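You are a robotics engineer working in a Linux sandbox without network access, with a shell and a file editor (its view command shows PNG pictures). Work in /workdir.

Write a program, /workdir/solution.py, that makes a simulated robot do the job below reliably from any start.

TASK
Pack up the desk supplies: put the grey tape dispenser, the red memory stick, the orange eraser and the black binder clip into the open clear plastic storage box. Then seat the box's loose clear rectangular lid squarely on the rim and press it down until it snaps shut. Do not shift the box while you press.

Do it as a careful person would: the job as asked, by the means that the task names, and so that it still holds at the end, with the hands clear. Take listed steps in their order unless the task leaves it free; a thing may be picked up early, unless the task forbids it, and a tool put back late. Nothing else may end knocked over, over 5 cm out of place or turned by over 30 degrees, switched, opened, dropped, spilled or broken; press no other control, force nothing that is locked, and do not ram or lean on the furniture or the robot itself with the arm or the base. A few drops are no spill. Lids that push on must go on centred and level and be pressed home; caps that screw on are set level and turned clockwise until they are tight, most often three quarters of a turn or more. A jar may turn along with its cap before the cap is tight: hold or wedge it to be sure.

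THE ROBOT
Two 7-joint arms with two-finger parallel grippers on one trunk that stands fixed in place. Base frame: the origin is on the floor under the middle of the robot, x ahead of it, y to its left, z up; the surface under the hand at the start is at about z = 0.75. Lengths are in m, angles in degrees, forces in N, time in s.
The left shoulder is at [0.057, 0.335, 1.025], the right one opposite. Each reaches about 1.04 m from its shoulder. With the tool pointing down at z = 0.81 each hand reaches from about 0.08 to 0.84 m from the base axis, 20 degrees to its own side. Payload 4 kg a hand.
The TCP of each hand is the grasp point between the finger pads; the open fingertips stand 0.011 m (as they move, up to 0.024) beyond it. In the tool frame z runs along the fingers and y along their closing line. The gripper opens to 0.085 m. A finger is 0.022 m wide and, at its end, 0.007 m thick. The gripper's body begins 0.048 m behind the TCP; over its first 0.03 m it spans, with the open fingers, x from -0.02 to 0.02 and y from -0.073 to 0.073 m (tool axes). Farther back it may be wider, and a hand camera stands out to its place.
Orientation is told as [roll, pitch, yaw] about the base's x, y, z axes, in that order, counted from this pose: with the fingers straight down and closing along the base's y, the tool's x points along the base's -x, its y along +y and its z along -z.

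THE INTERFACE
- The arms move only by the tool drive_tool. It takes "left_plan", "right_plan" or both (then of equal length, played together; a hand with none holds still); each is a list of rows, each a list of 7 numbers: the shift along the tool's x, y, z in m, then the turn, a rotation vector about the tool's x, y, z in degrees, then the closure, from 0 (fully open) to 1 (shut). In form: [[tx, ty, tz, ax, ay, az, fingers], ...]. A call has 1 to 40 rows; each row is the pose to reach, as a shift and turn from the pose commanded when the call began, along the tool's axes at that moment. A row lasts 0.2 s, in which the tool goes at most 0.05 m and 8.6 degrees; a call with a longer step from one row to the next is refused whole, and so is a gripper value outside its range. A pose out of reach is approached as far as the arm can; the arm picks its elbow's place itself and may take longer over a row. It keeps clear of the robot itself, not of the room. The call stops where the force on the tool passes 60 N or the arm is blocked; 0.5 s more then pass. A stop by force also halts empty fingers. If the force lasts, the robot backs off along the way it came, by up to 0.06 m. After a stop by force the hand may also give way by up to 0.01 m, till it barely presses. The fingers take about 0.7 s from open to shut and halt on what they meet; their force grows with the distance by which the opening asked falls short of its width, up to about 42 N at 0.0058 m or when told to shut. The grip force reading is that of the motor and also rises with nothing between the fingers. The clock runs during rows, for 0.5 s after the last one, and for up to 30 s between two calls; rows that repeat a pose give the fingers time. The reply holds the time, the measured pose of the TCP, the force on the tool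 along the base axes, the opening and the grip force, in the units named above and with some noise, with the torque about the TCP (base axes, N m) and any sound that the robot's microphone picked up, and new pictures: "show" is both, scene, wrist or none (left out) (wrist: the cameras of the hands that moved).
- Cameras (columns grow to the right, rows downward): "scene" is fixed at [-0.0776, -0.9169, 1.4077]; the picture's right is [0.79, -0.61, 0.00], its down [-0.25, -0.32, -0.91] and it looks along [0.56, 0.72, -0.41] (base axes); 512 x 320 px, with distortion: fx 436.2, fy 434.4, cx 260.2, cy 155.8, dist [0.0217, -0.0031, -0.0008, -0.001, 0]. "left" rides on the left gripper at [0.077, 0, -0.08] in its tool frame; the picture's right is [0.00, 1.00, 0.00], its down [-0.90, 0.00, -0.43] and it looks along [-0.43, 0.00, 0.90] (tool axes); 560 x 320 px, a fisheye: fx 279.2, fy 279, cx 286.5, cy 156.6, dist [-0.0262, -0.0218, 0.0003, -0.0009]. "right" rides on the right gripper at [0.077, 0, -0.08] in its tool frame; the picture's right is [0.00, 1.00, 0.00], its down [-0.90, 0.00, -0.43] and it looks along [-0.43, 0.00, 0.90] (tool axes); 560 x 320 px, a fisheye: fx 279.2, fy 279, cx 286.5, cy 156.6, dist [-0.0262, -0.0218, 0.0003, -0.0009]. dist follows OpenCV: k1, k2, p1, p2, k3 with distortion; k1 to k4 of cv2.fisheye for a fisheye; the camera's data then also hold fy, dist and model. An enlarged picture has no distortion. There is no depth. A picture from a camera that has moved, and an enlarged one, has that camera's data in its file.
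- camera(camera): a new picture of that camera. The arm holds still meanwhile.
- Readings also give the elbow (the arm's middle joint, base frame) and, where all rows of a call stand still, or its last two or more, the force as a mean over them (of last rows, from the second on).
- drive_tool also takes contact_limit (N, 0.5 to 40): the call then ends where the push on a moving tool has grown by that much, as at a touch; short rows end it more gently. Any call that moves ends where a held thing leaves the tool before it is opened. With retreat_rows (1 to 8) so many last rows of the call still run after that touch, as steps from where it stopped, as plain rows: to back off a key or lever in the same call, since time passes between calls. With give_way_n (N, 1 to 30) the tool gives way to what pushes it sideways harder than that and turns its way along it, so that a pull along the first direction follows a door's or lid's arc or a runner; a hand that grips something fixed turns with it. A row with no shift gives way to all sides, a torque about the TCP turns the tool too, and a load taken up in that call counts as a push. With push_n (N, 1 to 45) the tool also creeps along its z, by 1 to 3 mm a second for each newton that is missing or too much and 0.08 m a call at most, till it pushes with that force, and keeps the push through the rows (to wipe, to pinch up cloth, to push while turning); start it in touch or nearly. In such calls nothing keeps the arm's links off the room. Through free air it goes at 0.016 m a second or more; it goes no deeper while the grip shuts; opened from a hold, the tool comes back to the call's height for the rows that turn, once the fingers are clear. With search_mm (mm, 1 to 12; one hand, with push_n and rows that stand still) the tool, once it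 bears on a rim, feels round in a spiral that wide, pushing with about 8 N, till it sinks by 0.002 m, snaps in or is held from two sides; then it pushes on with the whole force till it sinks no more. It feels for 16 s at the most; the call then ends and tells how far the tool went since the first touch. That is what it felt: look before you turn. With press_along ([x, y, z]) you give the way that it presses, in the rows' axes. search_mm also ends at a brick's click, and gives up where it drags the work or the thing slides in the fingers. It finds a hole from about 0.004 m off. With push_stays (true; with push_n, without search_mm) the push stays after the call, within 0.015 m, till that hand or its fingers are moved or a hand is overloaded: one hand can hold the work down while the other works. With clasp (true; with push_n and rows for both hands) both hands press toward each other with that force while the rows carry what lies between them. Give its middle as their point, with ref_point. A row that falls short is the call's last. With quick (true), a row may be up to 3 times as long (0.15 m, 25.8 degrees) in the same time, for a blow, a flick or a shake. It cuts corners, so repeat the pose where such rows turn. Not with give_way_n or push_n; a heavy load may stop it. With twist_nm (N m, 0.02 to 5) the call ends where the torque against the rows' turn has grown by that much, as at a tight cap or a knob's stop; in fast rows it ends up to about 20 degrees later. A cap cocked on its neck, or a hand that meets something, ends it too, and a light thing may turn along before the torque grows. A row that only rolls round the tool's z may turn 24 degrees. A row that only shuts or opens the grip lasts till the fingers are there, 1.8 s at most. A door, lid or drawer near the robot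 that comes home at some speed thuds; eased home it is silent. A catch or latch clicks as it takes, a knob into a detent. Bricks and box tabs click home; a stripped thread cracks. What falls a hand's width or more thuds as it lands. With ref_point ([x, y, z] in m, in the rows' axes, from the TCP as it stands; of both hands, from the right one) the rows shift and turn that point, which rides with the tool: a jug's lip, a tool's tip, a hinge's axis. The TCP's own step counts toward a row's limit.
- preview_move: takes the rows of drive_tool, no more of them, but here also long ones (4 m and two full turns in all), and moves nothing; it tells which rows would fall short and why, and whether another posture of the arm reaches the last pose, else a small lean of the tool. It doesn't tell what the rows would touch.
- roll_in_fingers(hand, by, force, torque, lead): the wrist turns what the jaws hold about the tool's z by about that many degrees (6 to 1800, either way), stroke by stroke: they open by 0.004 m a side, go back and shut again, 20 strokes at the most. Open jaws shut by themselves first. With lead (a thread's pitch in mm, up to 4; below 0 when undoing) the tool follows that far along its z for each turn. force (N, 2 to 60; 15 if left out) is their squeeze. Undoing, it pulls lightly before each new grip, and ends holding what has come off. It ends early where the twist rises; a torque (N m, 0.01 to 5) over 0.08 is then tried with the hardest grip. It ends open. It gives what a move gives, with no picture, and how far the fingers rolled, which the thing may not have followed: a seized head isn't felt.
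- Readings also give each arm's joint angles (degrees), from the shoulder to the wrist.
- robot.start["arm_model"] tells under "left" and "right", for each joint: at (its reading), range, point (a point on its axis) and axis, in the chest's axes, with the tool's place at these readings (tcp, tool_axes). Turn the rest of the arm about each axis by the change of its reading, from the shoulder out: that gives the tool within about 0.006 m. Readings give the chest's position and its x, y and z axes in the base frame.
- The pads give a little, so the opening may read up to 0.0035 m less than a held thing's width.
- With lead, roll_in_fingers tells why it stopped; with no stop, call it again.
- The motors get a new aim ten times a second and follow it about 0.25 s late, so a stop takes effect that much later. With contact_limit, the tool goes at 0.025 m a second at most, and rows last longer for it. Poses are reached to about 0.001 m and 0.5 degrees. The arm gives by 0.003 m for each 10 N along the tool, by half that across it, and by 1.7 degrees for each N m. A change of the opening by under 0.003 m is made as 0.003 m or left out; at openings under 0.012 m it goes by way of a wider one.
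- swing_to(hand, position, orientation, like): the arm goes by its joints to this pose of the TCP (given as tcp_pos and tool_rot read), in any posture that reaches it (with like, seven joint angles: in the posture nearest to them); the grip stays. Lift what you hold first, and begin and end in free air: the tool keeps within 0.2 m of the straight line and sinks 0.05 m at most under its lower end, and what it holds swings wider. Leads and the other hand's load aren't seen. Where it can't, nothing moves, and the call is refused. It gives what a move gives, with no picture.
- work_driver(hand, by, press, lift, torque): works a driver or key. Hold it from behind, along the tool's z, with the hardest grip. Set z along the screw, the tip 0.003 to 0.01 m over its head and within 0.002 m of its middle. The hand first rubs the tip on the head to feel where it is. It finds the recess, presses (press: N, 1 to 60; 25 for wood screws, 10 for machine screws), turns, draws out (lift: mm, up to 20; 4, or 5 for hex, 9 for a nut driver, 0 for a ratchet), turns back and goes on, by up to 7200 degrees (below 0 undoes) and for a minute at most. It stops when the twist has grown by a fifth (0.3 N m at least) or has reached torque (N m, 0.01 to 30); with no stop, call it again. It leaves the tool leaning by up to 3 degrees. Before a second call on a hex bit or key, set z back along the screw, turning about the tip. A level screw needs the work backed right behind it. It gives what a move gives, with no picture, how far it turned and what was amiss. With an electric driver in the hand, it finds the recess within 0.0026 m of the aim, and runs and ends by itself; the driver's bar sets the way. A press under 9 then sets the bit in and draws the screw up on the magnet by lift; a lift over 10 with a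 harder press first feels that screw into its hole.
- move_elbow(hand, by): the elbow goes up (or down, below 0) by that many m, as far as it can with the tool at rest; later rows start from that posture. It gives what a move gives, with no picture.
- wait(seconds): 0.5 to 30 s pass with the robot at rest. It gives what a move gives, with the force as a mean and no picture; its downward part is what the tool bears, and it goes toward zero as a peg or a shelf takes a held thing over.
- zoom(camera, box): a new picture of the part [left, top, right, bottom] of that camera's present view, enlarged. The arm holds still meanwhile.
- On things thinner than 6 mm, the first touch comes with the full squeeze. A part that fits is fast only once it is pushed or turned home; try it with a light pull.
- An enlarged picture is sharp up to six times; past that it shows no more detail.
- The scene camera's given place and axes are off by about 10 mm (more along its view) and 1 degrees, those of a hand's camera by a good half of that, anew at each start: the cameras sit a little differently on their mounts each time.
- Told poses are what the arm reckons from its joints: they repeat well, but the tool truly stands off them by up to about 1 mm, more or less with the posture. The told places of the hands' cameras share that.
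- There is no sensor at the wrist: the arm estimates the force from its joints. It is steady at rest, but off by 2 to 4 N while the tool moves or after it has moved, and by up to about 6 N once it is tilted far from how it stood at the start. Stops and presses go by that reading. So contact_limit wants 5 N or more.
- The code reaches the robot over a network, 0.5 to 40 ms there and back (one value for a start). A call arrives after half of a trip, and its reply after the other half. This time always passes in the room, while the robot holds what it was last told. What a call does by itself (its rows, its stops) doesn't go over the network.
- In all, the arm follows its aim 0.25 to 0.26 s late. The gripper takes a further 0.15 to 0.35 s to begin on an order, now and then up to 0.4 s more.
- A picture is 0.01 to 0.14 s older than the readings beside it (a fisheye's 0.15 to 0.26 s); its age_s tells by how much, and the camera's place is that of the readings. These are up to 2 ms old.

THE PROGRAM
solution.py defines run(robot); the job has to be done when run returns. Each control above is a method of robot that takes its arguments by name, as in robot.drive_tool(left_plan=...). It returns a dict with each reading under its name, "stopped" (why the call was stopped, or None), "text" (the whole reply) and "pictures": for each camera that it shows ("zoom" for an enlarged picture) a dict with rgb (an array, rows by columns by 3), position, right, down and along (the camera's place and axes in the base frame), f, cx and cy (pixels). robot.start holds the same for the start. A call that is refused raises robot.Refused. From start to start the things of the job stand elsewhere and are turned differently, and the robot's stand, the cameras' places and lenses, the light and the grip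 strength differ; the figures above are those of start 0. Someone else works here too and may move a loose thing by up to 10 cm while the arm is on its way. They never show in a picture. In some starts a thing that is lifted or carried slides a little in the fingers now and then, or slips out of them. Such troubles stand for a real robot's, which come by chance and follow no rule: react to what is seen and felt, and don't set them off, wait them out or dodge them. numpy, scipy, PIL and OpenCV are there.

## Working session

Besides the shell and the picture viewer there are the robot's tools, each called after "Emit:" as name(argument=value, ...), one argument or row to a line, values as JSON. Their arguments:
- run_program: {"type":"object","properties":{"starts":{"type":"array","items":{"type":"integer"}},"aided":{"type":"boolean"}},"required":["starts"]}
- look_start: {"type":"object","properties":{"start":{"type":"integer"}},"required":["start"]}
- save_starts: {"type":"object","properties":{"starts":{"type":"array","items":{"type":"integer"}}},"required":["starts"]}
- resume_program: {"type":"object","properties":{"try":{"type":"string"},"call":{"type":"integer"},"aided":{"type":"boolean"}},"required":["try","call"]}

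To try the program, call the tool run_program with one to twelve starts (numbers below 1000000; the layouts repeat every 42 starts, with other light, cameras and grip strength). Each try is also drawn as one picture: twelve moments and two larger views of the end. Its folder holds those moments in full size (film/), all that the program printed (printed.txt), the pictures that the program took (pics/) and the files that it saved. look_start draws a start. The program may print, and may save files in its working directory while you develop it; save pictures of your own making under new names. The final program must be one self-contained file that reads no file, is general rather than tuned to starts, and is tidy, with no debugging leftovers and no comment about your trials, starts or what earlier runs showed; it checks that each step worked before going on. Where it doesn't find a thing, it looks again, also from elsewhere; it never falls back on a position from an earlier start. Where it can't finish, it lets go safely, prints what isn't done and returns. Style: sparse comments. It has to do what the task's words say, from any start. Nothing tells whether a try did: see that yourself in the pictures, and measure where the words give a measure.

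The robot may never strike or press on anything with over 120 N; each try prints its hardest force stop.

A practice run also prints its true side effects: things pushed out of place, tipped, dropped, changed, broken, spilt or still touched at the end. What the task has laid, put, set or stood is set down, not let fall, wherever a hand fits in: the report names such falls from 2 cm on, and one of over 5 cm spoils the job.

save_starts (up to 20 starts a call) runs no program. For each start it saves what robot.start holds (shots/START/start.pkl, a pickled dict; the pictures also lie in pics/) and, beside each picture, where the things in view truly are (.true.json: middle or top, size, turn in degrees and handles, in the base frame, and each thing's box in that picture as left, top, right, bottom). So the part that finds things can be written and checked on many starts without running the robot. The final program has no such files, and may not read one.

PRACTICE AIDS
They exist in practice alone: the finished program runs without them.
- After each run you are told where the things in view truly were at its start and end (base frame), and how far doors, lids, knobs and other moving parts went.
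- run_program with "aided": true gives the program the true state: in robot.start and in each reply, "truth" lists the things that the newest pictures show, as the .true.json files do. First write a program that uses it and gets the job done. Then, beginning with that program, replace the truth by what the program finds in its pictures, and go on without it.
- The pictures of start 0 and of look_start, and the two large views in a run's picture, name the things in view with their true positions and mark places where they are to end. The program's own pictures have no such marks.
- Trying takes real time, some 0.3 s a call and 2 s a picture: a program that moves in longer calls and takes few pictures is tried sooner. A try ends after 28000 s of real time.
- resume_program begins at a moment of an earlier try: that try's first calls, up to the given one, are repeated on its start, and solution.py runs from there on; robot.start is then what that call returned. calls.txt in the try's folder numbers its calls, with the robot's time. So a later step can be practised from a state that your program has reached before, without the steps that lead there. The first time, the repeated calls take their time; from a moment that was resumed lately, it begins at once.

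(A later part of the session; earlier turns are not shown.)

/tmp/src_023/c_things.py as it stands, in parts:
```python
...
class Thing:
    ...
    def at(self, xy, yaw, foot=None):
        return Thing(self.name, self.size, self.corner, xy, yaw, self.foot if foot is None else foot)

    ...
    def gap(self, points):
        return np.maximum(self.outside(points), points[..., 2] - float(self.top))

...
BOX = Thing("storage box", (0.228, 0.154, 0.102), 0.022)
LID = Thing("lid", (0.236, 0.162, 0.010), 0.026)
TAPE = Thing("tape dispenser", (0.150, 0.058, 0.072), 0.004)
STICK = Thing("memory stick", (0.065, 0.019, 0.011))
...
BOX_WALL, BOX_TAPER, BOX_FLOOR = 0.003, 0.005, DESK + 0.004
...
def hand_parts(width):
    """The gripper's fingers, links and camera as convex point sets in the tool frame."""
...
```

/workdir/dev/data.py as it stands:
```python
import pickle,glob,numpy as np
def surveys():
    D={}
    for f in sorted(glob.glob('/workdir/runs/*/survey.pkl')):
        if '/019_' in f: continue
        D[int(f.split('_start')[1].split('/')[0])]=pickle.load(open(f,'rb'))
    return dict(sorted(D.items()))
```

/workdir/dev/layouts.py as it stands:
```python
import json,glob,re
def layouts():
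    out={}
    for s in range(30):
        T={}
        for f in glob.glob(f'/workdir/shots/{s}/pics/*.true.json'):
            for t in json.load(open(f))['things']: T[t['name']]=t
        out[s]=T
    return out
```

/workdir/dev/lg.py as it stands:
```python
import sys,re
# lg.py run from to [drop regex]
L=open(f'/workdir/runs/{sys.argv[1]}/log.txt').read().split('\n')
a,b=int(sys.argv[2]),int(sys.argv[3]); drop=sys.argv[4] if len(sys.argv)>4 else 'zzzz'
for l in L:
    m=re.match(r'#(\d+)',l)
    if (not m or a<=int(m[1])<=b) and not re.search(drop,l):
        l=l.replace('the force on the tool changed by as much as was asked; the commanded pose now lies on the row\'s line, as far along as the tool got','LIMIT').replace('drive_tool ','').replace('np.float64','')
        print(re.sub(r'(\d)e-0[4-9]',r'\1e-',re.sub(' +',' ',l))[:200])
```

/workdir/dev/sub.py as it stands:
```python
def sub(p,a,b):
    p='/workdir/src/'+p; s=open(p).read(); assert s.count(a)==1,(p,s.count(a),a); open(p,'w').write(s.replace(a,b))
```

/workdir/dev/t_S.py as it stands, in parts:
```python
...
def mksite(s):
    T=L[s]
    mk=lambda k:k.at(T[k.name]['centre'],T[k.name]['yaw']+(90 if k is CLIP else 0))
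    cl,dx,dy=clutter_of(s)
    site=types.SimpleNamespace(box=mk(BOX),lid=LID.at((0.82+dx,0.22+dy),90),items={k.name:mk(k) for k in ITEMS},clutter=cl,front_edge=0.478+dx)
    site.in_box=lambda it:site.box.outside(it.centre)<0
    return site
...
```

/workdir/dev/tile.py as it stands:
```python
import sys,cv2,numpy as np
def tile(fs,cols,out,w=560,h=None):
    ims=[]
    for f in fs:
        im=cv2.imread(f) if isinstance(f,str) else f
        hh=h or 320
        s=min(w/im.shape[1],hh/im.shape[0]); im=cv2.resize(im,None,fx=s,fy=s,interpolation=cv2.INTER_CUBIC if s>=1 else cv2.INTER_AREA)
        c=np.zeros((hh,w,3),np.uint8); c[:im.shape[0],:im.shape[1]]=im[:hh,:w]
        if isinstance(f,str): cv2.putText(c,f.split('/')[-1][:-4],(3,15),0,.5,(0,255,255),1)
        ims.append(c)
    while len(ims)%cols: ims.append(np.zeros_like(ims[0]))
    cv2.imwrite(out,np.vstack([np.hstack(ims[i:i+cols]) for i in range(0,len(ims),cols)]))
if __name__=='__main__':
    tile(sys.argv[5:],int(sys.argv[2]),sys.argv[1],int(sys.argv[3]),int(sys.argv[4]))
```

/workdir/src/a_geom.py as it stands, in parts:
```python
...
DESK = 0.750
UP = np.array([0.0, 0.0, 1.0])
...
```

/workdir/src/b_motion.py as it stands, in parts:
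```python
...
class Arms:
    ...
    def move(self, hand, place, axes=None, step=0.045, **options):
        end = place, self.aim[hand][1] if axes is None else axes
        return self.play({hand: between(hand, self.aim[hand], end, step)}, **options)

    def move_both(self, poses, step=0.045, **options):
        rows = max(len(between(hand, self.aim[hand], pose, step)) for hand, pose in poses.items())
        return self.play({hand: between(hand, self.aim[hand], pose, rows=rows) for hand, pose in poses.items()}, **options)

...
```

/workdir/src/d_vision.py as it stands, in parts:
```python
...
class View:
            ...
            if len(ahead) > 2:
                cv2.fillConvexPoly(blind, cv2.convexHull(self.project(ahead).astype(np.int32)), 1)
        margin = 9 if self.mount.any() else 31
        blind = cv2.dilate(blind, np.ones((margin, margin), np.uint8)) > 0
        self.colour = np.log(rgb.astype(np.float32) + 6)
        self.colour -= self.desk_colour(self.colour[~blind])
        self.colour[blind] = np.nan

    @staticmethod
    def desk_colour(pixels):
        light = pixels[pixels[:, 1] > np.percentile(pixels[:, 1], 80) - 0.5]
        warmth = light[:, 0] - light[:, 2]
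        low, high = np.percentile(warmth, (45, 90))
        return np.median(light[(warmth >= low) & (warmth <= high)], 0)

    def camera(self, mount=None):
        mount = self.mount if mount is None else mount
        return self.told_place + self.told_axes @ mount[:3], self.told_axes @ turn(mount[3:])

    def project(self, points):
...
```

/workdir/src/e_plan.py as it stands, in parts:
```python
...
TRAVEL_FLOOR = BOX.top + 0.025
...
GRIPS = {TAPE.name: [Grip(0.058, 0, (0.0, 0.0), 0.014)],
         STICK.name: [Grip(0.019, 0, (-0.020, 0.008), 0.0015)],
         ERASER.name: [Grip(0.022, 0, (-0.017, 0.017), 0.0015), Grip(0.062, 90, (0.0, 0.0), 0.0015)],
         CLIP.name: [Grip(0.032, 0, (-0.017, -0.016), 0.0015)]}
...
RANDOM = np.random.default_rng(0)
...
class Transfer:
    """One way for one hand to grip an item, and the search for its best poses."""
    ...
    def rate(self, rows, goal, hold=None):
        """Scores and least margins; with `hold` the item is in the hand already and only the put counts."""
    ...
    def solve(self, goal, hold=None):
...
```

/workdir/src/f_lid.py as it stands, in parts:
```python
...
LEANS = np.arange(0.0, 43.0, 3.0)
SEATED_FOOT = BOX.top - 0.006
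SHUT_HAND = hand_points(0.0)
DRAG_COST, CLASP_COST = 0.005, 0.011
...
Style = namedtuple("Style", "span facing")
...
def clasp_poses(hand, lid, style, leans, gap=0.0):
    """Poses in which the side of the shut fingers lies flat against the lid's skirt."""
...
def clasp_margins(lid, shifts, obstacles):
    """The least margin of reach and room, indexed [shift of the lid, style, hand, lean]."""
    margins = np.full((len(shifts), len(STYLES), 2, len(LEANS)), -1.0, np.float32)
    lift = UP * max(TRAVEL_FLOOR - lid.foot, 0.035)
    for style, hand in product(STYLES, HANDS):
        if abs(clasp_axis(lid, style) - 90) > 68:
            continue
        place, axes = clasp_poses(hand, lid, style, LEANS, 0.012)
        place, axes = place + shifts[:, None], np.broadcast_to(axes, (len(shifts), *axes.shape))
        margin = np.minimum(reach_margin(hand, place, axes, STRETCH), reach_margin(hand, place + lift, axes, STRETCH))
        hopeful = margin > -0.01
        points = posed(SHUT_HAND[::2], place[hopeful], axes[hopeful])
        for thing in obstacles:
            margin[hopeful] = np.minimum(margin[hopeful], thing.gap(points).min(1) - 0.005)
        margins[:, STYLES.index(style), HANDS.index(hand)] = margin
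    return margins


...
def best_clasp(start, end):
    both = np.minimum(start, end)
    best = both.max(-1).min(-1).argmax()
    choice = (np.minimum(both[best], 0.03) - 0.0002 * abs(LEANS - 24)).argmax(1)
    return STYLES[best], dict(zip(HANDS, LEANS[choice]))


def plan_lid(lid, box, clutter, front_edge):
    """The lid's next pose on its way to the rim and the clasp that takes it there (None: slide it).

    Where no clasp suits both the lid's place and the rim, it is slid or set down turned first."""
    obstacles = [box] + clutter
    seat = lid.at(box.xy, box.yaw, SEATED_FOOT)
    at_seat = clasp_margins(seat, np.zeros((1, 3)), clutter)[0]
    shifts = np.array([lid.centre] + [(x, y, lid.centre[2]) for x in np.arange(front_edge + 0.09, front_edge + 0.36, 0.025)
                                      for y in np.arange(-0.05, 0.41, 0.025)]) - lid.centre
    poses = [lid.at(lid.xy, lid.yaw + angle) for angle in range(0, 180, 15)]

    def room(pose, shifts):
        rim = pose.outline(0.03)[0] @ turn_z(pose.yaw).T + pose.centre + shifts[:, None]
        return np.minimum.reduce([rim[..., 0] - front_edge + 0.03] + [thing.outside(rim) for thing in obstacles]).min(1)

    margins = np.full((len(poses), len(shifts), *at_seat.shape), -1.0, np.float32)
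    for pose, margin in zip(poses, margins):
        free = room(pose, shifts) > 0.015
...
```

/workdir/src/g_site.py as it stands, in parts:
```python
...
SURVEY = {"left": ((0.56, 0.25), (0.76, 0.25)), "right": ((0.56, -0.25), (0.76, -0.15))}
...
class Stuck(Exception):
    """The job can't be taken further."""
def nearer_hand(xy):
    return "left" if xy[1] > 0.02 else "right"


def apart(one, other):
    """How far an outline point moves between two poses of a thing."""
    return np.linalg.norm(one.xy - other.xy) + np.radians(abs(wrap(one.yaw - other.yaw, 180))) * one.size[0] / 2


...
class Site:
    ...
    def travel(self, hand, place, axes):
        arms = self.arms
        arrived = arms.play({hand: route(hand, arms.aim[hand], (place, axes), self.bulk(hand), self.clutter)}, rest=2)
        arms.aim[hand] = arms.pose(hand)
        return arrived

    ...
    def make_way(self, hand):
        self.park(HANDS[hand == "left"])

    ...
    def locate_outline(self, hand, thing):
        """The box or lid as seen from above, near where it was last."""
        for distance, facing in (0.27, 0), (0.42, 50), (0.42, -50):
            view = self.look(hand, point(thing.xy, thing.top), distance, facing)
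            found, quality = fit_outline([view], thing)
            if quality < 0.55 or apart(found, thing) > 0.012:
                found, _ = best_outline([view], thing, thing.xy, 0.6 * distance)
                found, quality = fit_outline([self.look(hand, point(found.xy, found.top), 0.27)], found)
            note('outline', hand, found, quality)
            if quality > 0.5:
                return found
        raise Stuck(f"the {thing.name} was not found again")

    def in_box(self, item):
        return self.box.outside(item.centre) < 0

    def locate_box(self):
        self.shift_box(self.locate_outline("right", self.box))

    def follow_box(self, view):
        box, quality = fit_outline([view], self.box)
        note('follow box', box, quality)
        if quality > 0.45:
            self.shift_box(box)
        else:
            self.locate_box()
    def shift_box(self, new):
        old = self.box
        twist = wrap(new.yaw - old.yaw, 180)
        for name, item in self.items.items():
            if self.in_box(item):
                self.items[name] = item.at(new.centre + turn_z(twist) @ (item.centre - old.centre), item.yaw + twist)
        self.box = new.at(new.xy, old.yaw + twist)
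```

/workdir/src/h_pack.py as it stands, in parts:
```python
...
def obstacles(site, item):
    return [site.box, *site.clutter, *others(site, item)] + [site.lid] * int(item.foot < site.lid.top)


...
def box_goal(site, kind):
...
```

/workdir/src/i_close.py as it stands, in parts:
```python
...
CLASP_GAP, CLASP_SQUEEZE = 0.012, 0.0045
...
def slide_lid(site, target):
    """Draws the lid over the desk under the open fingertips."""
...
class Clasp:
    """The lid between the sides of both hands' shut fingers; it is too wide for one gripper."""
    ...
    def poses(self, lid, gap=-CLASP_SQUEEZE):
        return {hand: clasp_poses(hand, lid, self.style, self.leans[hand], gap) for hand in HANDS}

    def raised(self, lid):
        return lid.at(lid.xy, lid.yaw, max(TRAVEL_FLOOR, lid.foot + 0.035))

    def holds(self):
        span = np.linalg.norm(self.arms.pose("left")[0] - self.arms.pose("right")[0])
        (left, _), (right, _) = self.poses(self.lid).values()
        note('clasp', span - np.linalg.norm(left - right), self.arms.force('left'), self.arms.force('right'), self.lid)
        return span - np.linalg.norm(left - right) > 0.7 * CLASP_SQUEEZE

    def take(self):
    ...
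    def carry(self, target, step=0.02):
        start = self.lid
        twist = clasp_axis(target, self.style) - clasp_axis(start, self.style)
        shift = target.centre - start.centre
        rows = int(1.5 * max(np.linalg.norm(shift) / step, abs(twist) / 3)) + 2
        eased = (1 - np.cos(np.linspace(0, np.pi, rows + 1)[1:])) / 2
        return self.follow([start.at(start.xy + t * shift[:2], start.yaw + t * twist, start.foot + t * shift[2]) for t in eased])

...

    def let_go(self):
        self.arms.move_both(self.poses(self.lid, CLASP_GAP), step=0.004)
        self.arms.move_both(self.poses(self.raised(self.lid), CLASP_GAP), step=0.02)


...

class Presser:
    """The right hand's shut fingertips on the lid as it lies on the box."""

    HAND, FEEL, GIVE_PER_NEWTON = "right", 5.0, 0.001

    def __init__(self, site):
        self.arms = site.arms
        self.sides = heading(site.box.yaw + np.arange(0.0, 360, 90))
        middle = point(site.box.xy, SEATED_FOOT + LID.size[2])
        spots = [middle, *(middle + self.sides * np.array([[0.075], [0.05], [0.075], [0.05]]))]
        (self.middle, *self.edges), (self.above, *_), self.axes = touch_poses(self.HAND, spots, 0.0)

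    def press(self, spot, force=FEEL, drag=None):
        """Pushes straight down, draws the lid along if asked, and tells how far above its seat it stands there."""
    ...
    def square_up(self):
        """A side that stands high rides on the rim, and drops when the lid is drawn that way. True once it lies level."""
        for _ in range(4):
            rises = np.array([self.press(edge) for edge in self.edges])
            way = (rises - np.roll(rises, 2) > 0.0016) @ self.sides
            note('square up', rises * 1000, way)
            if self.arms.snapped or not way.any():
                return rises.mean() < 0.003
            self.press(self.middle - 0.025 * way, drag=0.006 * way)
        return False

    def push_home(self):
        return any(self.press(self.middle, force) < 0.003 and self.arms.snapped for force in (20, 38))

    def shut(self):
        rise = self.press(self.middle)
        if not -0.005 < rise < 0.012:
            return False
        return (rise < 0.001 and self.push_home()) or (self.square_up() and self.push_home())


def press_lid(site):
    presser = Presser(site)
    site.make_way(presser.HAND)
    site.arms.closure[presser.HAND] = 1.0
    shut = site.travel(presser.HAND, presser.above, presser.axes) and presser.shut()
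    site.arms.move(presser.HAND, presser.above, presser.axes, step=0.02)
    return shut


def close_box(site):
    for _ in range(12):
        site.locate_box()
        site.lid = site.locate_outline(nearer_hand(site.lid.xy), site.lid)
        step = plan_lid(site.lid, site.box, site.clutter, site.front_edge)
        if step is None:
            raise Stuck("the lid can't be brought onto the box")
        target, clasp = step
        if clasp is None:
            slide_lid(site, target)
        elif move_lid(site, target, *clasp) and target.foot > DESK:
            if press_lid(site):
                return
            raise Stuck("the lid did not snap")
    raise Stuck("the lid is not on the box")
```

```bash
cd /workdir; cat dev/common.py | head -30; cat dev/pics.py; python dev/lg.py 025_start8 169 212 | cut -c1-220
```

```text
import sys,time,os; sys.path.insert(0,'/workdir/dev')
exec(''.join(open('/workdir/src/'+f).read() for f in sorted(os.listdir('/workdir/src')) if f.endswith('.py')))
def note(*a,**k): pass
from data import surveys
from tile import tile
def mkview(v,mount=np.zeros(6),w=0.085):
    p,R=v['pose']; return View(v['pic'],mount,[q@R.T+p for q in hand_parts(w)])
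def true(v,k):
    t=v['truth']['box lid' if k is LID else k.name]; return k.at(t['centre'],t['yaw']+(90 if k is CLIP else 0))
def err(a,b): return np.round(np.append((a.xy-b.xy)*1000,wrap(a.yaw-b.yaw,180)),1)
import glob,pickle
def allpics(pattern='*'):
    "yields (label, record, mount)"
    for f in sorted(glob.glob(f'/workdir/runs/{pattern}/pics.pkl')):
        D=pickle.load(open(f,'rb'))
        if not D['mounts'] or not D['pics'] or not D['pics'][0]['truth']: continue
        for p in D['pics']: yield f"{f.split('/')[3]}#{p['n']}",p,D['mounts'][p['hand']]
def oldpics():
    M=pickle.load(open('/workdir/dev/mounts.pkl','rb'))
    for s,V in surveys().items():
        for i,v in enumerate(V): v['width']=0.085; yield f'old{s}#{i}',v,M[s,v['hand']]
def pic(label):
    r,n=label.split('#')
    for l,p,m in (oldpics() if r.startswith('old') else allpics(r)):
        if l==label: return p,mkview(p,m,p['width'])
import sys,pickle,cv2,numpy as np
sys.path.insert(0,'/workdir/dev'); from tile import tile
# usage: pics.py run out cols n1 n2 ...
D=pickle.load(open(f'/workdir/runs/{sys.argv[1]}/pics.pkl','rb'))
ims=[]
for p in D['pics']:
    if len(sys.argv)<4 or str(p['n']) in sys.argv[3:]:
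        im=np.array(p['pic']['rgb'])[...,::-1].copy(); cv2.putText(im,f"{p['n']} {p['hand']}",(5,18),0,.6,(0,255,255),1); ims.append(im)
c=int(sys.argv[2]); tile(ims,c,'/workdir/viz/p.png',*( (560,320) if c<=3 else (350,200)))
#169 t386 outline right <storag 0.828,-0.086,86 err -0.7,1.7,0.3> 0.7925
#172 t392 outline left <lid 0.820,0.222,90 err 0.4,1.9,0.3> 0.8364
#172 t392 lid plan 0.0083 ([0.828 -0.0863] 86.26 0.8460 (0 {'left': (27.0), 'right': (36.0)}))
#175 t400 moved? <lid 0.819,0.222,90 err -1.1,1.8,0.2> 0.3818 0.4000 0.0016
#176 t406 SAYS stopped in row 14 (right hand): LIMIT (l [0.812 0.362 0.78] [2.1 -1.7 -1.2] [4 59 14 68 -26 28 -69]) (r [0.811 0.0801 0.786] [-4 -1.6 4.3] [28 77 -32 34 65 52 29])
#181 t416 outline right <storag 0.828,-0.086,86 err -0.7,2.0,0.1> 0.7736
#184 t422 outline left <lid 0.821,0.222,90 err 0.6,1.8,0.2> 0.8455
#184 t422 lid plan 0.0082 ([0.828 -0.086] 86.12 0.8460 (0 {'left': (27.0), 'right': (36.0)}))
#187 t430 moved? <lid 0.819,0.221,90 err -0.8,1.2,0.2> 0.3818 0.3909 0.0016
#188 t436 SAYS stopped in row 14 (right hand): LIMIT (l [0.813 0.363 0.778] [1.1 -1.8 0.4] [5 60 16 68 -30 29 -67]) (r [0.811 0.0805 0.785] [-2.5 -1.1 3.2] [27 78 -38 34 72 54 28])
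#193 t446 outline right <storag 0.829,-0.086,86 err -1.3,1.0,-0.1> 0.8019
#196 t453 outline left <lid 0.819,0.222,90 err -0.7,2.2,0.3> 0.8273
#196 t453 lid plan 0.0100 ([0.829 -0.086] 85.91 0.8460 (0 {'left': (27.0), 'right': (36.0)}))
#199 t461 moved? <lid 0.819,0.222,90 err -1.3,2.2,0.2> 0.3909 0.4000 0.0007
#200 t467 SAYS stopped in row 14 (right hand): LIMIT (l [0.812 0.362 0.778] [1.6 -1.1 0.9] [5 60 18 68 -32 29 -65]) (r [0.809 0.0803 0.784] [-4.7 -1.1 2] [26 79 -43 35 77 55 26])
#205 t477 outline right <storag 0.829,-0.086,86 err -0.7,1.0,0.7> 0.7642
#208 t484 outline left <lid 0.821,0.222,90 err 0.6,2.3,0.2> 0.8455
#208 t484 lid plan 0.0098 ([0.829 -0.086] 85.72 0.8460 (0 {'left': (27.0), 'right': (36.0)}))
#211 t492 moved? <lid 0.819,0.222,90 err -1.1,1.6,0.2> 0.3909 0.4000 0.0018
#212 t498 SAYS stopped in row 14 (right hand): LIMIT (l [0.813 0.362 0.776] [1.9 -1.6 0.1] [6 60 19 68 -34 30 -64]) (r [0.811 0.0815 0.784] [-3.6 0.1 2.5] [26 80 -45 34 79 56 26])
```

```bash
cd /workdir; cat > /tmp/t.py <<'EOF'
exec(open('/workdir/dev/common.py').read())
lid=LID.at((0.820,0.222),90.3); box=BOX.at((0.829,-0.088),86)
for lean in (27.,36.):
  place,axes=clasp_poses('right',lid,Style(0,0),np.float64(lean),0.012)
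  print(place, axes.round(2))
  for i,part in enumerate(hand_parts(0.0)):
    P=part@axes.T+place; g=box.gap(P); k=g.argmin(); print(i,round(g[k],4),part[k].round(3),P[k].round(3))
EOF
python /tmp/t.py; python dev/pics.py 025_start8 2 169 175
```

```text
[0.81407964 0.08096707 0.77602939] [[-0.01  0.89  0.45]
 [ 1.    0.    0.  ]
 [-0.    0.45 -0.89]]
0 0.0421 [-0.011  0.    -0.013] [0.808 0.07  0.787]
1 0.0412 [-0.011 -0.014 -0.013] [0.796 0.07  0.781]
2 0.032 [-0.02   0.015 -0.075] [0.794 0.061 0.85 ]
3 0.0314 [-0.02  -0.01  -0.057] [0.779 0.061 0.822]
4 0.0312 [-0.02   0.    -0.072] [0.781 0.061 0.84 ]
5 0.1152 [ 0.064  0.014 -0.1  ] [0.781 0.145 0.871]
6 0.0043 [-0.054 -0.015 -0.085] [0.762 0.027 0.845]
7 0.0962 [ 0.045  0.046 -0.168] [0.779 0.126 0.947]
8 0.0148 [-0.038  0.    -0.095] [0.771 0.043 0.861]
[0.81029469 0.08094725 0.77497361] [[-0.01  0.81  0.59]
 [ 1.    0.    0.  ]
 [-0.    0.59 -0.81]]
0 0.0417 [-0.011  0.    -0.013] [0.803 0.07  0.785]
1 0.0409 [-0.011 -0.014 -0.013] [0.792 0.07  0.777]
2 0.0312 [-0.02   0.03  -0.092] [0.781 0.061 0.867]
3 0.0316 [-0.02  -0.008 -0.048] [0.776 0.061 0.809]
4 0.0312 [-0.02   0.    -0.049] [0.782 0.061 0.815]
5 0.1154 [ 0.064  0.014 -0.084] [0.772 0.145 0.851]
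6 0.0006 [-0.054  0.015 -0.085] [0.773 0.027 0.853]
7 0.0969 [ 0.045  0.046 -0.137] [0.767 0.126 0.913]
8 0.02 [-0.032  0.019 -0.095] [0.77  0.048 0.863]
```

View /workdir/viz/p.png

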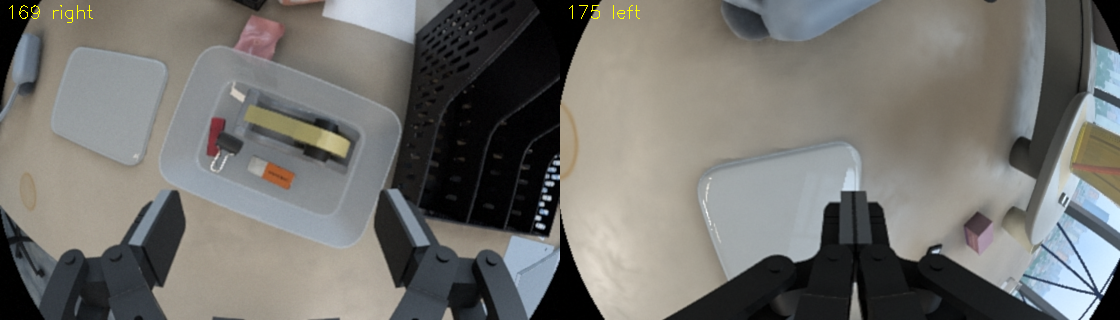

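```bash
cd /workdir; cat > /tmp/ed.py <<'EOF'
from sub import sub
sub('f_lid.py','SHUT_HAND[::2]','SHUT_HAND')
sub('f_lid.py','''    at_seat = clasp_margins(seat, np.zeros((1, 3)), clutter)[0]
''','''    at_seat = clasp_margins(seat, np.zeros((1, 3)), clutter)[0]
    if lid.foot > DESK:
        return seat, best_clasp(clasp_margins(lid, np.zeros((1, 3)), clutter)[0], at_seat)
''')
s=open('src/i_close.py').read()
i,j=s.index('    def let_go(self):'),s.index('class Presser:')
s=s[:i]+'''    def bring(self, target):
        return (self.carry(self.raised(self.lid)) and self.carry(self.raised(target))
                and self.carry(target.at(target.xy, target.yaw, target.foot + 0.012), 0.012)
                and self.carry(target.at(target.xy, target.yaw, target.foot - 0.001), 0.003))

    def let_go(self):
        self.arms.move_both(self.poses(self.lid, CLASP_GAP), step=0.004)
        self.arms.move_both(self.poses(self.raised(self.lid), CLASP_GAP), step=0.02)


def move_lid(site, target, style, leans):
    """Carries the lid to the target; if the arms don't get there, it goes back to where it lay."""
    clasp, start = Clasp(site, style, leans), site.lid
    if not clasp.take():
        return
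    if not clasp.bring(target) and clasp.holds() and clasp.lid.foot > target.foot + 0.012:
        clasp.bring(start)
    clasp.let_go()
    site.lid = clasp.lid.at(clasp.lid.xy, clasp.lid.yaw, SEATED_FOOT if site.in_box(clasp.lid) else DESK)


'''+s[j:]
s=s.replace('''    def raised(self, lid):
        return lid.at(lid.xy, lid.yaw, max(TRAVEL_FLOOR, lid.foot + 0.035))
''','''    @staticmethod
    def raised(lid):
        return lid.at(lid.xy, lid.yaw, TRAVEL_FLOOR + 0.004)
''')
s=s.replace('''            if self.arms.snapped or not way.any():
                return rises.mean() < 0.003
''','''            if rises.min() < self.NO_LID:
                break
            if self.arms.snapped or not way.any():
                return rises.mean() < 0.003
''').replace('''    HAND, FEEL, GIVE_PER_NEWTON = "right", 5.0, 0.001
''','''    HAND, FEEL, GIVE_PER_NEWTON, NO_LID = "right", 5.0, 0.001, -0.005
''')
s=s[:s.index('    def shut(self):')]+'''
def press_lid(site):
    """Squares the lid on the rim and presses it home; True once it has snapped shut."""
    arms, presser, shut = site.arms, Presser(site), False
    site.make_way(presser.HAND)
    arms.closure[presser.HAND] = 1.0
    if site.travel(presser.HAND, presser.above, presser.axes):
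        rise = presser.press(presser.middle)
        if rise < presser.NO_LID:
            site.lid.foot = DESK
        elif rise < 0.012:
            shut = (rise < 0.001 and presser.push_home()) or (presser.square_up() and presser.push_home())
        arms.move(presser.HAND, presser.above, presser.axes, step=0.02)
    return shut


def close_box(site):
    site.arms.snapped = False
    for _ in range(14):
        if site.lid.foot == DESK:
            site.locate_box()
        site.locate_lid()
        step = plan_lid(site.lid, site.box, site.clutter, site.front_edge)
        if step is None:
            raise Stuck("the lid can't be brought onto the box")
        target, clasp = step
        if clasp is None:
            slide_lid(site, target)
        else:
            move_lid(site, target, *clasp)
        if site.lid.foot > DESK and press_lid(site):
            return
    raise Stuck("the lid did not snap shut")
'''
open('src/i_close.py','w').write(s)
sub('g_site.py','''            if quality > 0.5:
                return found
        raise Stuck(f"the {thing.name} was not found again")
''','''            if quality > 0.5:
                return found
        return None

    def locate_lid(self):
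        """Looks where the lid was left, then on the box and over the desk."""
        last = self.lid
        guesses = [last, LID.at(self.box.xy, self.box.yaw, SEATED_FOOT)]
        guesses += [last.at(xy, last.yaw, DESK) for xy in (last.xy, *SURVEY["left"], *SURVEY["right"])]
        for guess in guesses:
            found = self.locate_outline(nearer_hand(guess.xy), guess)
            if found and (found.foot > DESK) == self.in_box(found):
                self.lid = found
                return
        raise Stuck("the lid was not found again")
''')
sub('g_site.py','''        self.shift_box(self.locate_outline("right", self.box))
''','''        box = self.locate_outline("right", self.box)
        if box is None:
            raise Stuck("the box was not found again")
        self.shift_box(box)
''')
sub('g_site.py','''        """The box or lid as seen from above, near where it was last."""''','''        """The box or lid as seen from above, near where it was last, or None."""''')
EOF
PYTHONPATH=dev python /tmp/ed.py; sed -n '/def let_go/,$p' src/i_close.py | head -5; cat dev/t_lid.py
```

```text
    def let_go(self):
        self.arms.move_both(self.poses(self.lid, CLASP_GAP), step=0.004)
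        self.arms.move_both(self.poses(self.raised(self.lid), CLASP_GAP), step=0.02)


__name__='x'
exec(open('/workdir/dev/t_plan3.py').read())
best=[0]
def note(*a,**k):
    if a[0]=='lid plan': best[0]=a[1]
for s in eval(sys.argv[1]):
    T=L[s]; t0=time.time(); cl,dx,dy=clutter_of(s)
    box=BOX.at(T[BOX.name]['centre'],T[BOX.name]['yaw']); lid=LID.at((0.82+dx,0.22+dy),90)
    txt=f'{s:2d} {box.xy} {box.yaw%180:4.0f}:'
    for k in range(6):
        st=plan_lid(lid,box,cl,0.475+dx)
        if st is None: txt+=f' NONE'; break
        lid=st[0]; txt+=f' [{best[0]*1e3:.0f}]'
        txt+=f'drag{lid.xy.round(2)}' if st[1] is None else f'{"seat" if lid.foot>0.8 else lid.xy.round(2)} y{lid.yaw%180:.0f}{"X" if st[1][0][0] else ""}{"F" if st[1][0][1] else ""} {st[1][1]["left"]:.0f}/{st[1][1]["right"]:.0f}'
        if lid.foot>0.8: break
    print(txt,f'{time.time()-t0:.0f}s',flush=True)
```

```bash
cd /workdir; cat > /tmp/ed.py <<'EOF'
from sub import sub
sub('f_lid.py','''SEATED_FOOT = BOX.top - 0.006
''','''SEATED_FOOT, CARRIED_FOOT = BOX.top - 0.006, TRAVEL_FLOOR + 0.004
''')
sub('f_lid.py','lift = UP * max(TRAVEL_FLOOR - lid.foot, 0.035)','lift = UP * (CARRIED_FOOT - lid.foot)')
sub('i_close.py','lid.at(lid.xy, lid.yaw, TRAVEL_FLOOR + 0.004)','lid.at(lid.xy, lid.yaw, CARRIED_FOOT)')
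sub('g_site.py','''        guesses = [last, LID.at(self.box.xy, self.box.yaw, SEATED_FOOT)]
        guesses += [last.at(xy, last.yaw, DESK) for xy in (last.xy, *SURVEY["left"], *SURVEY["right"])]
        for guess in guesses:
''','''        on_desk = [last.at(xy, last.yaw, DESK) for xy in (*SURVEY["left"], *SURVEY["right"])]
        for guess in last, *on_desk, last.at(self.box.xy, self.box.yaw, SEATED_FOOT):
''')
sub('g_site.py','then on the box and over the desk','then over the desk and on the box')
s=open('src/i_close.py').read()
i,j=s.index('def press_lid(site):'),s.index('def close_box(site):')
s=s[:i]+'''def press_lid(site):
    """Squares the lid on the rim and presses it home; True once it has snapped shut."""
    arms, presser = site.arms, Presser(site)
    site.make_way(presser.HAND)
    arms.closure[presser.HAND] = 1.0
    if not site.travel(presser.HAND, presser.above, presser.axes):
        return False
    rise = presser.press(presser.middle)
    if rise < presser.NO_LID:
        site.lid.foot = DESK
    shut = presser.NO_LID <= rise < 0.001 and presser.push_home()
    level = not shut and presser.NO_LID <= rise < 0.012 and presser.square_up()
    shut = shut or (level and presser.push_home())
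    arms.move(presser.HAND, presser.above, presser.axes, step=0.02)
    if level and not shut:
        site.locate_lid()
        if apart(site.lid, site.box) < 0.004:
            raise Stuck("the lid is pressed flat on the box, but no snap was heard")
    return shut


'''+s[j:]
open('src/i_close.py','w').write(s)
EOF
PYTHONPATH=dev python /tmp/ed.py; export OMP_NUM_THREADS=1; (python dev/t_lid.py 'range(0,15)' > /tmp/l1 &  python dev/t_lid.py 'range(15,30)' > /tmp/l2; wait); cat /tmp/l1 /tmp/l2
```

```text
 0 [ 0.768 -0.091]   76: [11]drag[0.74 0.23] [17]seat y76 21/33 1s
 1 [ 0.756 -0.127]    5: [2]drag[0.82 0.2 ] [8][0.69 0.18] y45 27/39 [20]seat y5XF 24/27 2s
 2 [ 0.839 -0.005]   53: [2]drag[0.79 0.28] [8][0.72 0.23] y60 24/42 [20]seat y53 42/33 1s
 3 [ 0.771 -0.091]  103: [8]drag[0.72 0.23] [14]seat y103 15/24 1s
 4 [ 0.79 -0.05]   41: [2]drag[0.77 0.23] [8][0.64 0.25] y60 21/36 [20]seat y41XF 30/36 1s
 5 [ 0.721 -0.039]  148: [1]drag[0.69 0.28] [8][0.66 0.4 ] y120 12/42 [20]seat y148F 9/42 1s
 6 [ 0.757 -0.032]  144: [-3]drag[0.74 0.3 ] [3][0.59 0.25] y60 21/42 [15]seat y144X 39/27 1s
 7 [ 0.73  -0.109]  157: [-1]drag[0.72 0.23] [6][0.64 0.2 ] y135 0/24 [18]seat y157X 24/24 1s
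 8 [ 0.833 -0.086]   86: [4]drag[0.79 0.23] [9]seat y86F 27/33 1s
 9 [ 0.83  -0.099]   24: [2]drag[0.82 0.2 ] [8][0.66 0.2 ] y45 27/39 [20]seat y24XF 39/30 2s
10 [ 0.82  -0.133]  178: [2]drag[0.82 0.2 ] [8][0.66 0.2 ] y45 27/39 [20]seat y178XF 36/30 2s
11 [ 0.793 -0.102]   15: [2]drag[0.77 0.18] [8][0.64 0.18] y45 21/42 [20]seat y15XF 27/21 2s
12 [ 0.761 -0.063]   27: [2]drag[0.74 0.23] [8][0.62 0.23] y60 21/33 [20]seat y27XF 24/30 2s
13 [ 0.748 -0.036]   93: [13]drag[0.66 0.28] [20]seat y93 12/27 1s
14 [ 0.768 -0.08 ]  178: [2]drag[0.74 0.23] [8][0.62 0.23] y60 21/27 [20]seat y178XF 24/30 2s
15 [ 0.84  -0.139]   68: [2]drag[0.82 0.2 ] [8][0.74 0.15] y45 27/39 [20]seat y68 42/33 2s
16 [ 0.653 -0.137]   87: [14]drag[0.72 0.23] [20]seat y87 15/21 1s
17 [0.573 0.017]  171: [-3]drag[0.82 0.15] [2][0.59 0.25] y45 27/30 [15]drag[0.59 0.28] [20]seat y171X 0/24 1s
18 [ 0.738 -0.055]  155: [-4]drag[0.66 0.28] [3][0.59 0.25] y135 0/21 [17]seat y155X 24/0 1s
19 [ 0.801 -0.068]  130: [1]drag[0.74 0.23] [7][0.59 0.23] y45 21/36 [19]seat y130X 42/24 1s
20 [0.752 0.008]    2: [-4]drag[0.69 0.3 ] [3][0.59 0.32] y60 18/36 [15]seat y2XF 30/33 1s
21 [ 0.588 -0.091]  177: [2]drag[0.74 0.23] [8][0.66 0.15] y45 21/27 [20]seat y177XF 24/21 2s
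22 [ 0.785 -0.089]    6: [2]drag[0.74 0.2 ] [8][0.64 0.2 ] y45 15/24 [20]seat y6XF 30/24 2s
23 [ 0.671 -0.053]   69: [13]drag[0.66 0.28] [20]seat y69 12/42 1s
24 [ 0.775 -0.09 ]  172: [2]drag[0.74 0.23] [8][0.62 0.23] y60 21/27 [20]seat y172XF 24/30 2s
25 [ 0.779 -0.031]  158: [-4]drag[0.69 0.28] [3][0.59 0.23] y120 9/27 [15]drag[0.59 0.2 ] [20]seat y158X 24/12 1s
26 [0.731 0.005]   91: [11]drag[0.56 0.4 ] [20]seat y91 9/30 0s
27 [ 0.807 -0.024]  102: [13]drag[0.66 0.3 ] [20]seat y102 15/27 1s
28 [ 0.711 -0.122]   22: [2]drag[0.74 0.23] [8][0.64 0.2 ] y60 21/27 [20]seat y22XF 24/30 2s
29 [ 0.79 -0.07]    5: [2]drag[0.74 0.23] [8][0.62 0.23] y60 21/27 [20]seat y5XF 24/30 2s
```

```bash
cd /workdir; python dev/lg.py 025_start8 20 168 'TRUE|moved|pre-grasp|eased|hidden|WRIST' | cut -c1-190
```

```text
#27 t52 calibrated right <storag 0.832,-0.085,87 err -0.8,1.2,0.5> 0.8538 [1.19 8.11 -1.48 -0.641 0.825 0.0633]
#27 t52 survey 1 <tape d 0.544,-0.356,-161 err 1.6,0.5,0.0>
#27 t52 survey 1 <memory 0.538,0.275,-128 err -0.8,0.4,-0.3>
#27 t52 survey 1 <eraser 0.650,-0.040,-167 err -1.2,-0.3,1.0>
#27 t52 survey 1 <binder 0.558,0.182,87 err -0.0,3.2,-0.1>
#27 t52 front edge 0.4880
#29 t57 close look tape dispenser <tape d 0.542,-0.355,-161 err -0.2,1.2,0.0> 0.1374
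#29 t57 plan tape dispenser right 0 0.0021 0.0043 [0.8 9.29 -1.3 0 0.54 -0.1 -0.09 180 5.06 -15.8 0.54 -0.01]
#34 t69 gripped 0.0581 0.0580 <tape d 0.542,-0.355,-161 err 0.8,0.2,0.0>
#38 t80 put 0.0030 0.0581 [-1.3 0.6 -6.5] <tape d 0.845,-0.107,-93 err -0.3,0.7,0.3>
#42 t87 close look tape dispenser <tape d 0.851,-0.104,-93 err -0.5,1.7,0.0> 0.3197
#42 t87 follow box <storag 0.827,-0.087,86 err -1.6,1.3,0.2> 0.7642
#42 t87 room <tape d 0.851,-0.104,-93 err -0.5,1.7,0.0> 0.0243 0.0297 right -0.0881 [0.73 32 -8 0.03 0.54 -0.09 0.19 -180 1.08 -3.55 0.67 -0.02]
#45 t93 close look memory stick <memory 0.539,0.277,-128 err 0.2,2.0,-0.3> 0.0737
#45 t93 plan memory stick left 0 -0.0248 -0.0024 [0.26 26.2 0 -0.01 0.32 -0.03 0.23 -96.2 -25.2 18.6 0.58 0]
#45 t93 aside left 0.0194 0.0151 [0.547 -0.103] onward right 0.0039 0.0050
#50 t106 gripped 0.0191 0.0190 <memory 0.539,0.277,-128 err 1.2,2.0,0.7>
#54 t118 put 0.0006 0.0191 [0 -0.1 -0.5] <memory 0.547,-0.103,-180 err 2.6,-0.1,0.0>
#59 t128 close look memory stick <memory 0.544,-0.103,-180 err -0.5,-0.1,0.1> 0.0431
#59 t128 plan memory stick right 0 -0.0117 -0.0005 [0.65 -3.19 1.48 -0.02 0.28 -0.03 0.24 88.7 19 -13.7 0.28 -0.03]
#59 t128 aside left 0.0196 0.0151 [0.542 -0.0925] onward right 0.0029 0.0045
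#65 t145 gripped 0.0188 0.0190 <memory 0.544,-0.103,-180 err -0.5,-0.1,0.1>
#69 t160 put 0.0011 0.0188 [0.5 -1.1 -0.3] <memory 0.542,-0.092,0 err 0.1,0.5,0.0>
#74 t172 close look memory stick <memory 0.540,-0.092,-1 err -1.0,0.7,-0.5> 0.0449
#74 t172 plan memory stick right 0 -0.0071 0.0012 [0.31 3.73 4.55 0 0.46 0.32 0.22 -92.1 15.9 -9.25 0.21 -0.03]
#74 t172 aside left 0.0195 0.0151 [0.545 -0.0846] onward right 0.0023 0.0040
#80 t193 gripped 0.0188 0.0190 <memory 0.540,-0.092,-1 err -1.0,0.7,0.5>
#84 t208 put 0.0011 0.0188 [0.4 -0.7 -0.7] <memory 0.545,-0.085,180 err 3.2,0.4,-0.0>
#89 t217 close look memory stick <memory 0.542,-0.085,-179 err -0.2,0.0,0.5> 0.0398
#89 t217 plan memory stick right 0 0.0039 0.0038 [0.78 -7.55 -3.48 -0.01 0.64 0.35 0.18 93.8 19 -20.2 0.66 -0]
#94 t229 gripped 0.0000 0.0190 <memory 0.542,-0.085,-179 err 70.8,-12.0,0.5>
#98 t234 close look memory stick <memory 0.470,-0.072,-180 err -0.9,1.0,0.0> 0.0714
#100 t237 close look memory stick <memory 0.469,-0.072,-179 err -1.8,0.7,0.9> 0.0466
#100 t237 plan memory stick right 0 -0.0097 -0.0005 [0.79 0.78 -0.04 -0 0.66 -0.07 0.24 90 11.2 -9.95 0.03 -0.03]
#100 t237 aside left 0.0196 0.0151 [0.53 -0.0885] onward right -0.0086 -0.0004
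#105 t251 gripped 0.0188 0.0190 <memory 0.469,-0.072,-179 err -1.8,-0.3,-0.1>
#110 t262 SAYS stopped in row 11 (right hand): LIMIT (r [0.789 -0.105 0.822] [-0.7 0 3.2] [7 68 -26 37 18 64 -24])
#110 t262 put 0.0350 0.0188 [-0.7 0 3.2] <memory 0.789,-0.101,175 err -0.9,1.4,0.3>
#114 t272 put 0.0006 0.0188 [-0.6 0.9 3.4] <memory 0.789,-0.101,175 err 318.1,-28.6,-5.7>
#118 t278 outline right <storag 0.828,-0.086,86 err -1.0,2.1,0.3> 0.7925
#120 t281 close look memory stick <memory 0.470,-0.071,-178 err -0.9,0.6,0.7> 0.0385
#120 t281 plan memory stick right 0 0.0037 0.0040 [0.89 -12.2 0.27 0 0.07 0.35 0.19 96 23.4 -20.9 0.74 -0.03]
#124 t293 gripped 0.0188 0.0190 <memory 0.470,-0.071,-178 err -0.9,0.6,0.7>
#129 t305 put 0.0009 0.0188 [-1.8 -1.2 2.6] <memory 0.805,-0.004,178 err -1.3,2.3,-0.2>
#133 t310 close look memory stick <memory 0.823,-0.001,9 err 12.1,3.0,179.6> 0.0547
#133 t310 follow box <storag 0.829,-0.088,86 err 0.0,-0.0,-0.1> 0.5849
#135 t312 close look eraser <eraser 0.650,-0.039,-168 err -1.2,1.0,0.3> 0.0952
#135 t312 plan eraser right 90 0.0039 0.0074 [0.89 -8.29 -1.35 0 0.13 -0 0.23 -5.97 16.4 -14.4 0.87 -0.02]
#140 t325 gripped 0.0620 0.0620 <eraser 0.650,-0.039,-168 err -1.2,1.0,0.3>
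#145 t338 put 0.0010 0.0620 [-0.8 -2.4 2.5] <eraser 0.794,-0.086,82 err -1.9,2.0,0.8>
#149 t343 close look eraser <eraser 0.794,-0.084,82 err -1.2,2.4,0.4> 0.0505
#149 t343 follow box <storag 0.828,-0.087,86 err -1.1,1.0,0.1> 0.6038
#152 t349 close look binder clip <binder 0.559,0.183,86 err 1.0,4.2,-0.9> 0.0641
#152 t349 plan binder clip right 0 0.0042 0.0037 [0.78 -10.4 -3.32 -0.02 0.12 0.31 0.23 77.7 27.9 -19.6 0.54 -0.02]
#158 t366 gripped 0.0323 0.0320 <binder 0.559,0.183,86 err -0.0,4.2,0.1>
#163 t378 put 0.0019 0.0323 [-2.6 -1.1 4.4] <binder 0.798,-0.015,161 err -4.2,2.4,-7.3>
#167 t384 close look binder clip <binder 0.799,-0.017,165 err -0.8,3.8,-3.1> 0.2931
#167 t384 follow box <storag 0.828,-0.088,86 err -0.6,0.2,-0.1> 0.6321
```

```bash
cd /workdir; cat dev/t_S2.py; cat dev/t_plan3.py | head -40
```

```text
import sys
exec(open('/workdir/dev/t_S.py').read())
def smalls(site):
    txt=''
    for k in (STICK,ERASER,CLIP):
        for n in range(3):
            t=choose_transfer(site,site.items[k.name]); site.items[k.name]=t.outcome
            if t.goal.walled: break
            txt+='R'
        txt+=f'{t.hand[0]}{"E" if t.grip.turn else ""}{t.margin*1e3:.0f}/t{np.hypot(*t.row[0,8:10]):.0f}'+(f'/h{t.row[0,11]*1e3:.0f} ' if t.row[0,11]>0.001 else ' ')
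    return txt
if sys.argv[0].endswith('t_S2.py'):
  for s in eval(sys.argv[1]):
    t0=time.time(); site=mksite(s); box=site.box
    t=choose_transfer(site,site.items[TAPE.name]); it=t.outcome
    txt=f'{s:2d} {box.xy[0]:.2f} {box.yaw%180:3.0f} {"" if t.goal.walled else "RELAY"}m{t.margin*1e3:.0f} {uv(site,it)}|'
    n=max((Shift(h,it,box,site.clutter).solve(corner_goal(site,side)) for h,side in product(HANDS,(-1,1))),key=lambda n:n.score)
    site.items[TAPE.name]=n.outcome if n.margin>0 else it
    txt+=f' {n.hand[0]} m{n.margin*1e3:.0f} {uv(site,site.items[TAPE.name])} '+smalls(site)
    print(txt,f'{time.time()-t0:.0f}s',flush=True)
exec(open('/workdir/dev/common.py').read())
from layouts import layouts
import types,json
L=layouts()
SH=json.load(open('/workdir/dev/shifts.json'))
def clutter_of(s):
    dx,dy=SH[str(s)]
    o=np.array([0.943+dx,-0.414+dy])
    return [Thing('rack',(0.265,0.33,0.102),0,o,4),Thing('rack2',(0.155,0.33,0.29),0,o+(0.055,0.004),4),Thing('h',(0.295,0.2,0.09),0.04,(0.795+dx,0.584+dy),-60)],dx,dy
if __name__=='__main__':
  for s in eval(sys.argv[1]):
    T=L[s]; t0=time.time()
    mk=lambda k:k.at(T[k.name]['centre'],T[k.name]['yaw']+(90 if k is CLIP else 0))
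    cl,dx,dy=clutter_of(s)
    site=types.SimpleNamespace(box=mk(BOX),lid=LID.at((0.82+dx,0.22+dy),90),items={k.name:mk(k) for k in ITEMS},clutter=cl,front_edge=0.478+dx,reserved=None)
    site.in_box=lambda it:site.box.outside(it.centre)<0
    txt=f'{s:2d}'
    for k in ITEMS:
        for n in range(3):
            t=choose_transfer(site,site.items[k.name]); site.items[k.name]=t.outcome
            if t.goal.walled: break
            txt+=f' R{t.hand[0]}{"E" if t.endwise else ""}({t.margin*1e3:.0f})'
        ov=min(t.outcome.outside(o.shell(0.005)@turn_z(o.yaw).T+o.centre).min() for o in others(site,k)) if k is TAPE else site.reserved.outside(t.outcome.shell()@turn_z(t.outcome.yaw).T+t.outcome.centre).min()
        txt+=f' {k.name[:3]} {t.hand[0]}{"E" if t.endwise else ""} m{t.margin*1e3:3.0f} t{np.hypot(*t.row[0,8:10]):2.0f} o{ov*1e3:3.0f} |'
    print(txt,f'{time.time()-t0:.0f}s',flush=True)
```

```bash
cd /workdir; cat > /tmp/t.py <<'EOF'
import sys
exec(open('/workdir/dev/t_S.py').read())
site=mksite(8); site.box=BOX.at((0.828,-0.087),86); site.items[TAPE.name]=TAPE.at((0.851,-0.104),-93,BOX_FLOOR)
it=STICK.at((0.544,-0.103),-180); site.items[STICK.name]=it
goal=box_goal(site,it); around=obstacles(site,it)
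m0=maximise
def staged(rate, low, high, draws=8000, rounds=8, tribes=8):
    low, high = np.array(low, float), np.array(high, float)
    rows = RANDOM.uniform(low, high, (draws, len(low)))
    scores = rate(rows)
    keep = np.argsort(-scores)[:128]
    rows, scores = rows[keep], scores[keep]
    for stage, count in enumerate(SCHED):
        keep = np.argsort(-scores)[:count]
        rows, scores = rows[keep], scores[keep]
        fresh = np.repeat(rows[:, None], POP // count, 1)
        fresh += (high - low) * 0.12 * DEC ** stage * RANDOM.normal(size=fresh.shape) * (RANDOM.random(fresh.shape) < 0.4)
        fresh = np.concatenate([rows[:, None], np.clip(fresh, low, high)], 1)
        rated = rate(fresh.reshape(-1, len(low))).reshape(count, -1)
        rows, scores = fresh[np.arange(count), rated.argmax(1)], rated.max(1)
    return rows[scores.argmax()]
for name,f,SCHED,POP,DEC in (('old',m0,0,0,0),('tribes',staged,(128,96,64,48,32,24,16,8,6,4,2,1),768,0.82),('tribes2',staged,(128,128,96,96,64,64,48,32,24,16,8,4,2,1),1024,0.85)):
    maximise=f; t0=time.time()
    r=[Transfer('right',it,GRIPS[it.name][0],around).solve(goal).score for _ in range(12)]
    print(name,np.sort(np.round(r,4)*1000),round((time.time()-t0)/12,2),flush=True)
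EOF
OMP_NUM_THREADS=1 python /tmp/t.py
```

```text
old [-11.4  -9.   -8.6  -7.9  -4.6  -4.3   2.7   3.    3.    3.2   4.9   7.1] 0.29
tribes [-1.5  2.1  2.2  3.2  3.3  3.7  4.1  4.4  4.5  5.1  6.6  7. ] 0.73
tribes2 [-1.1  2.5  3.6  3.8  4.8  5.1  5.5  5.6  5.7  6.3  6.4  7.1] 0.93
```

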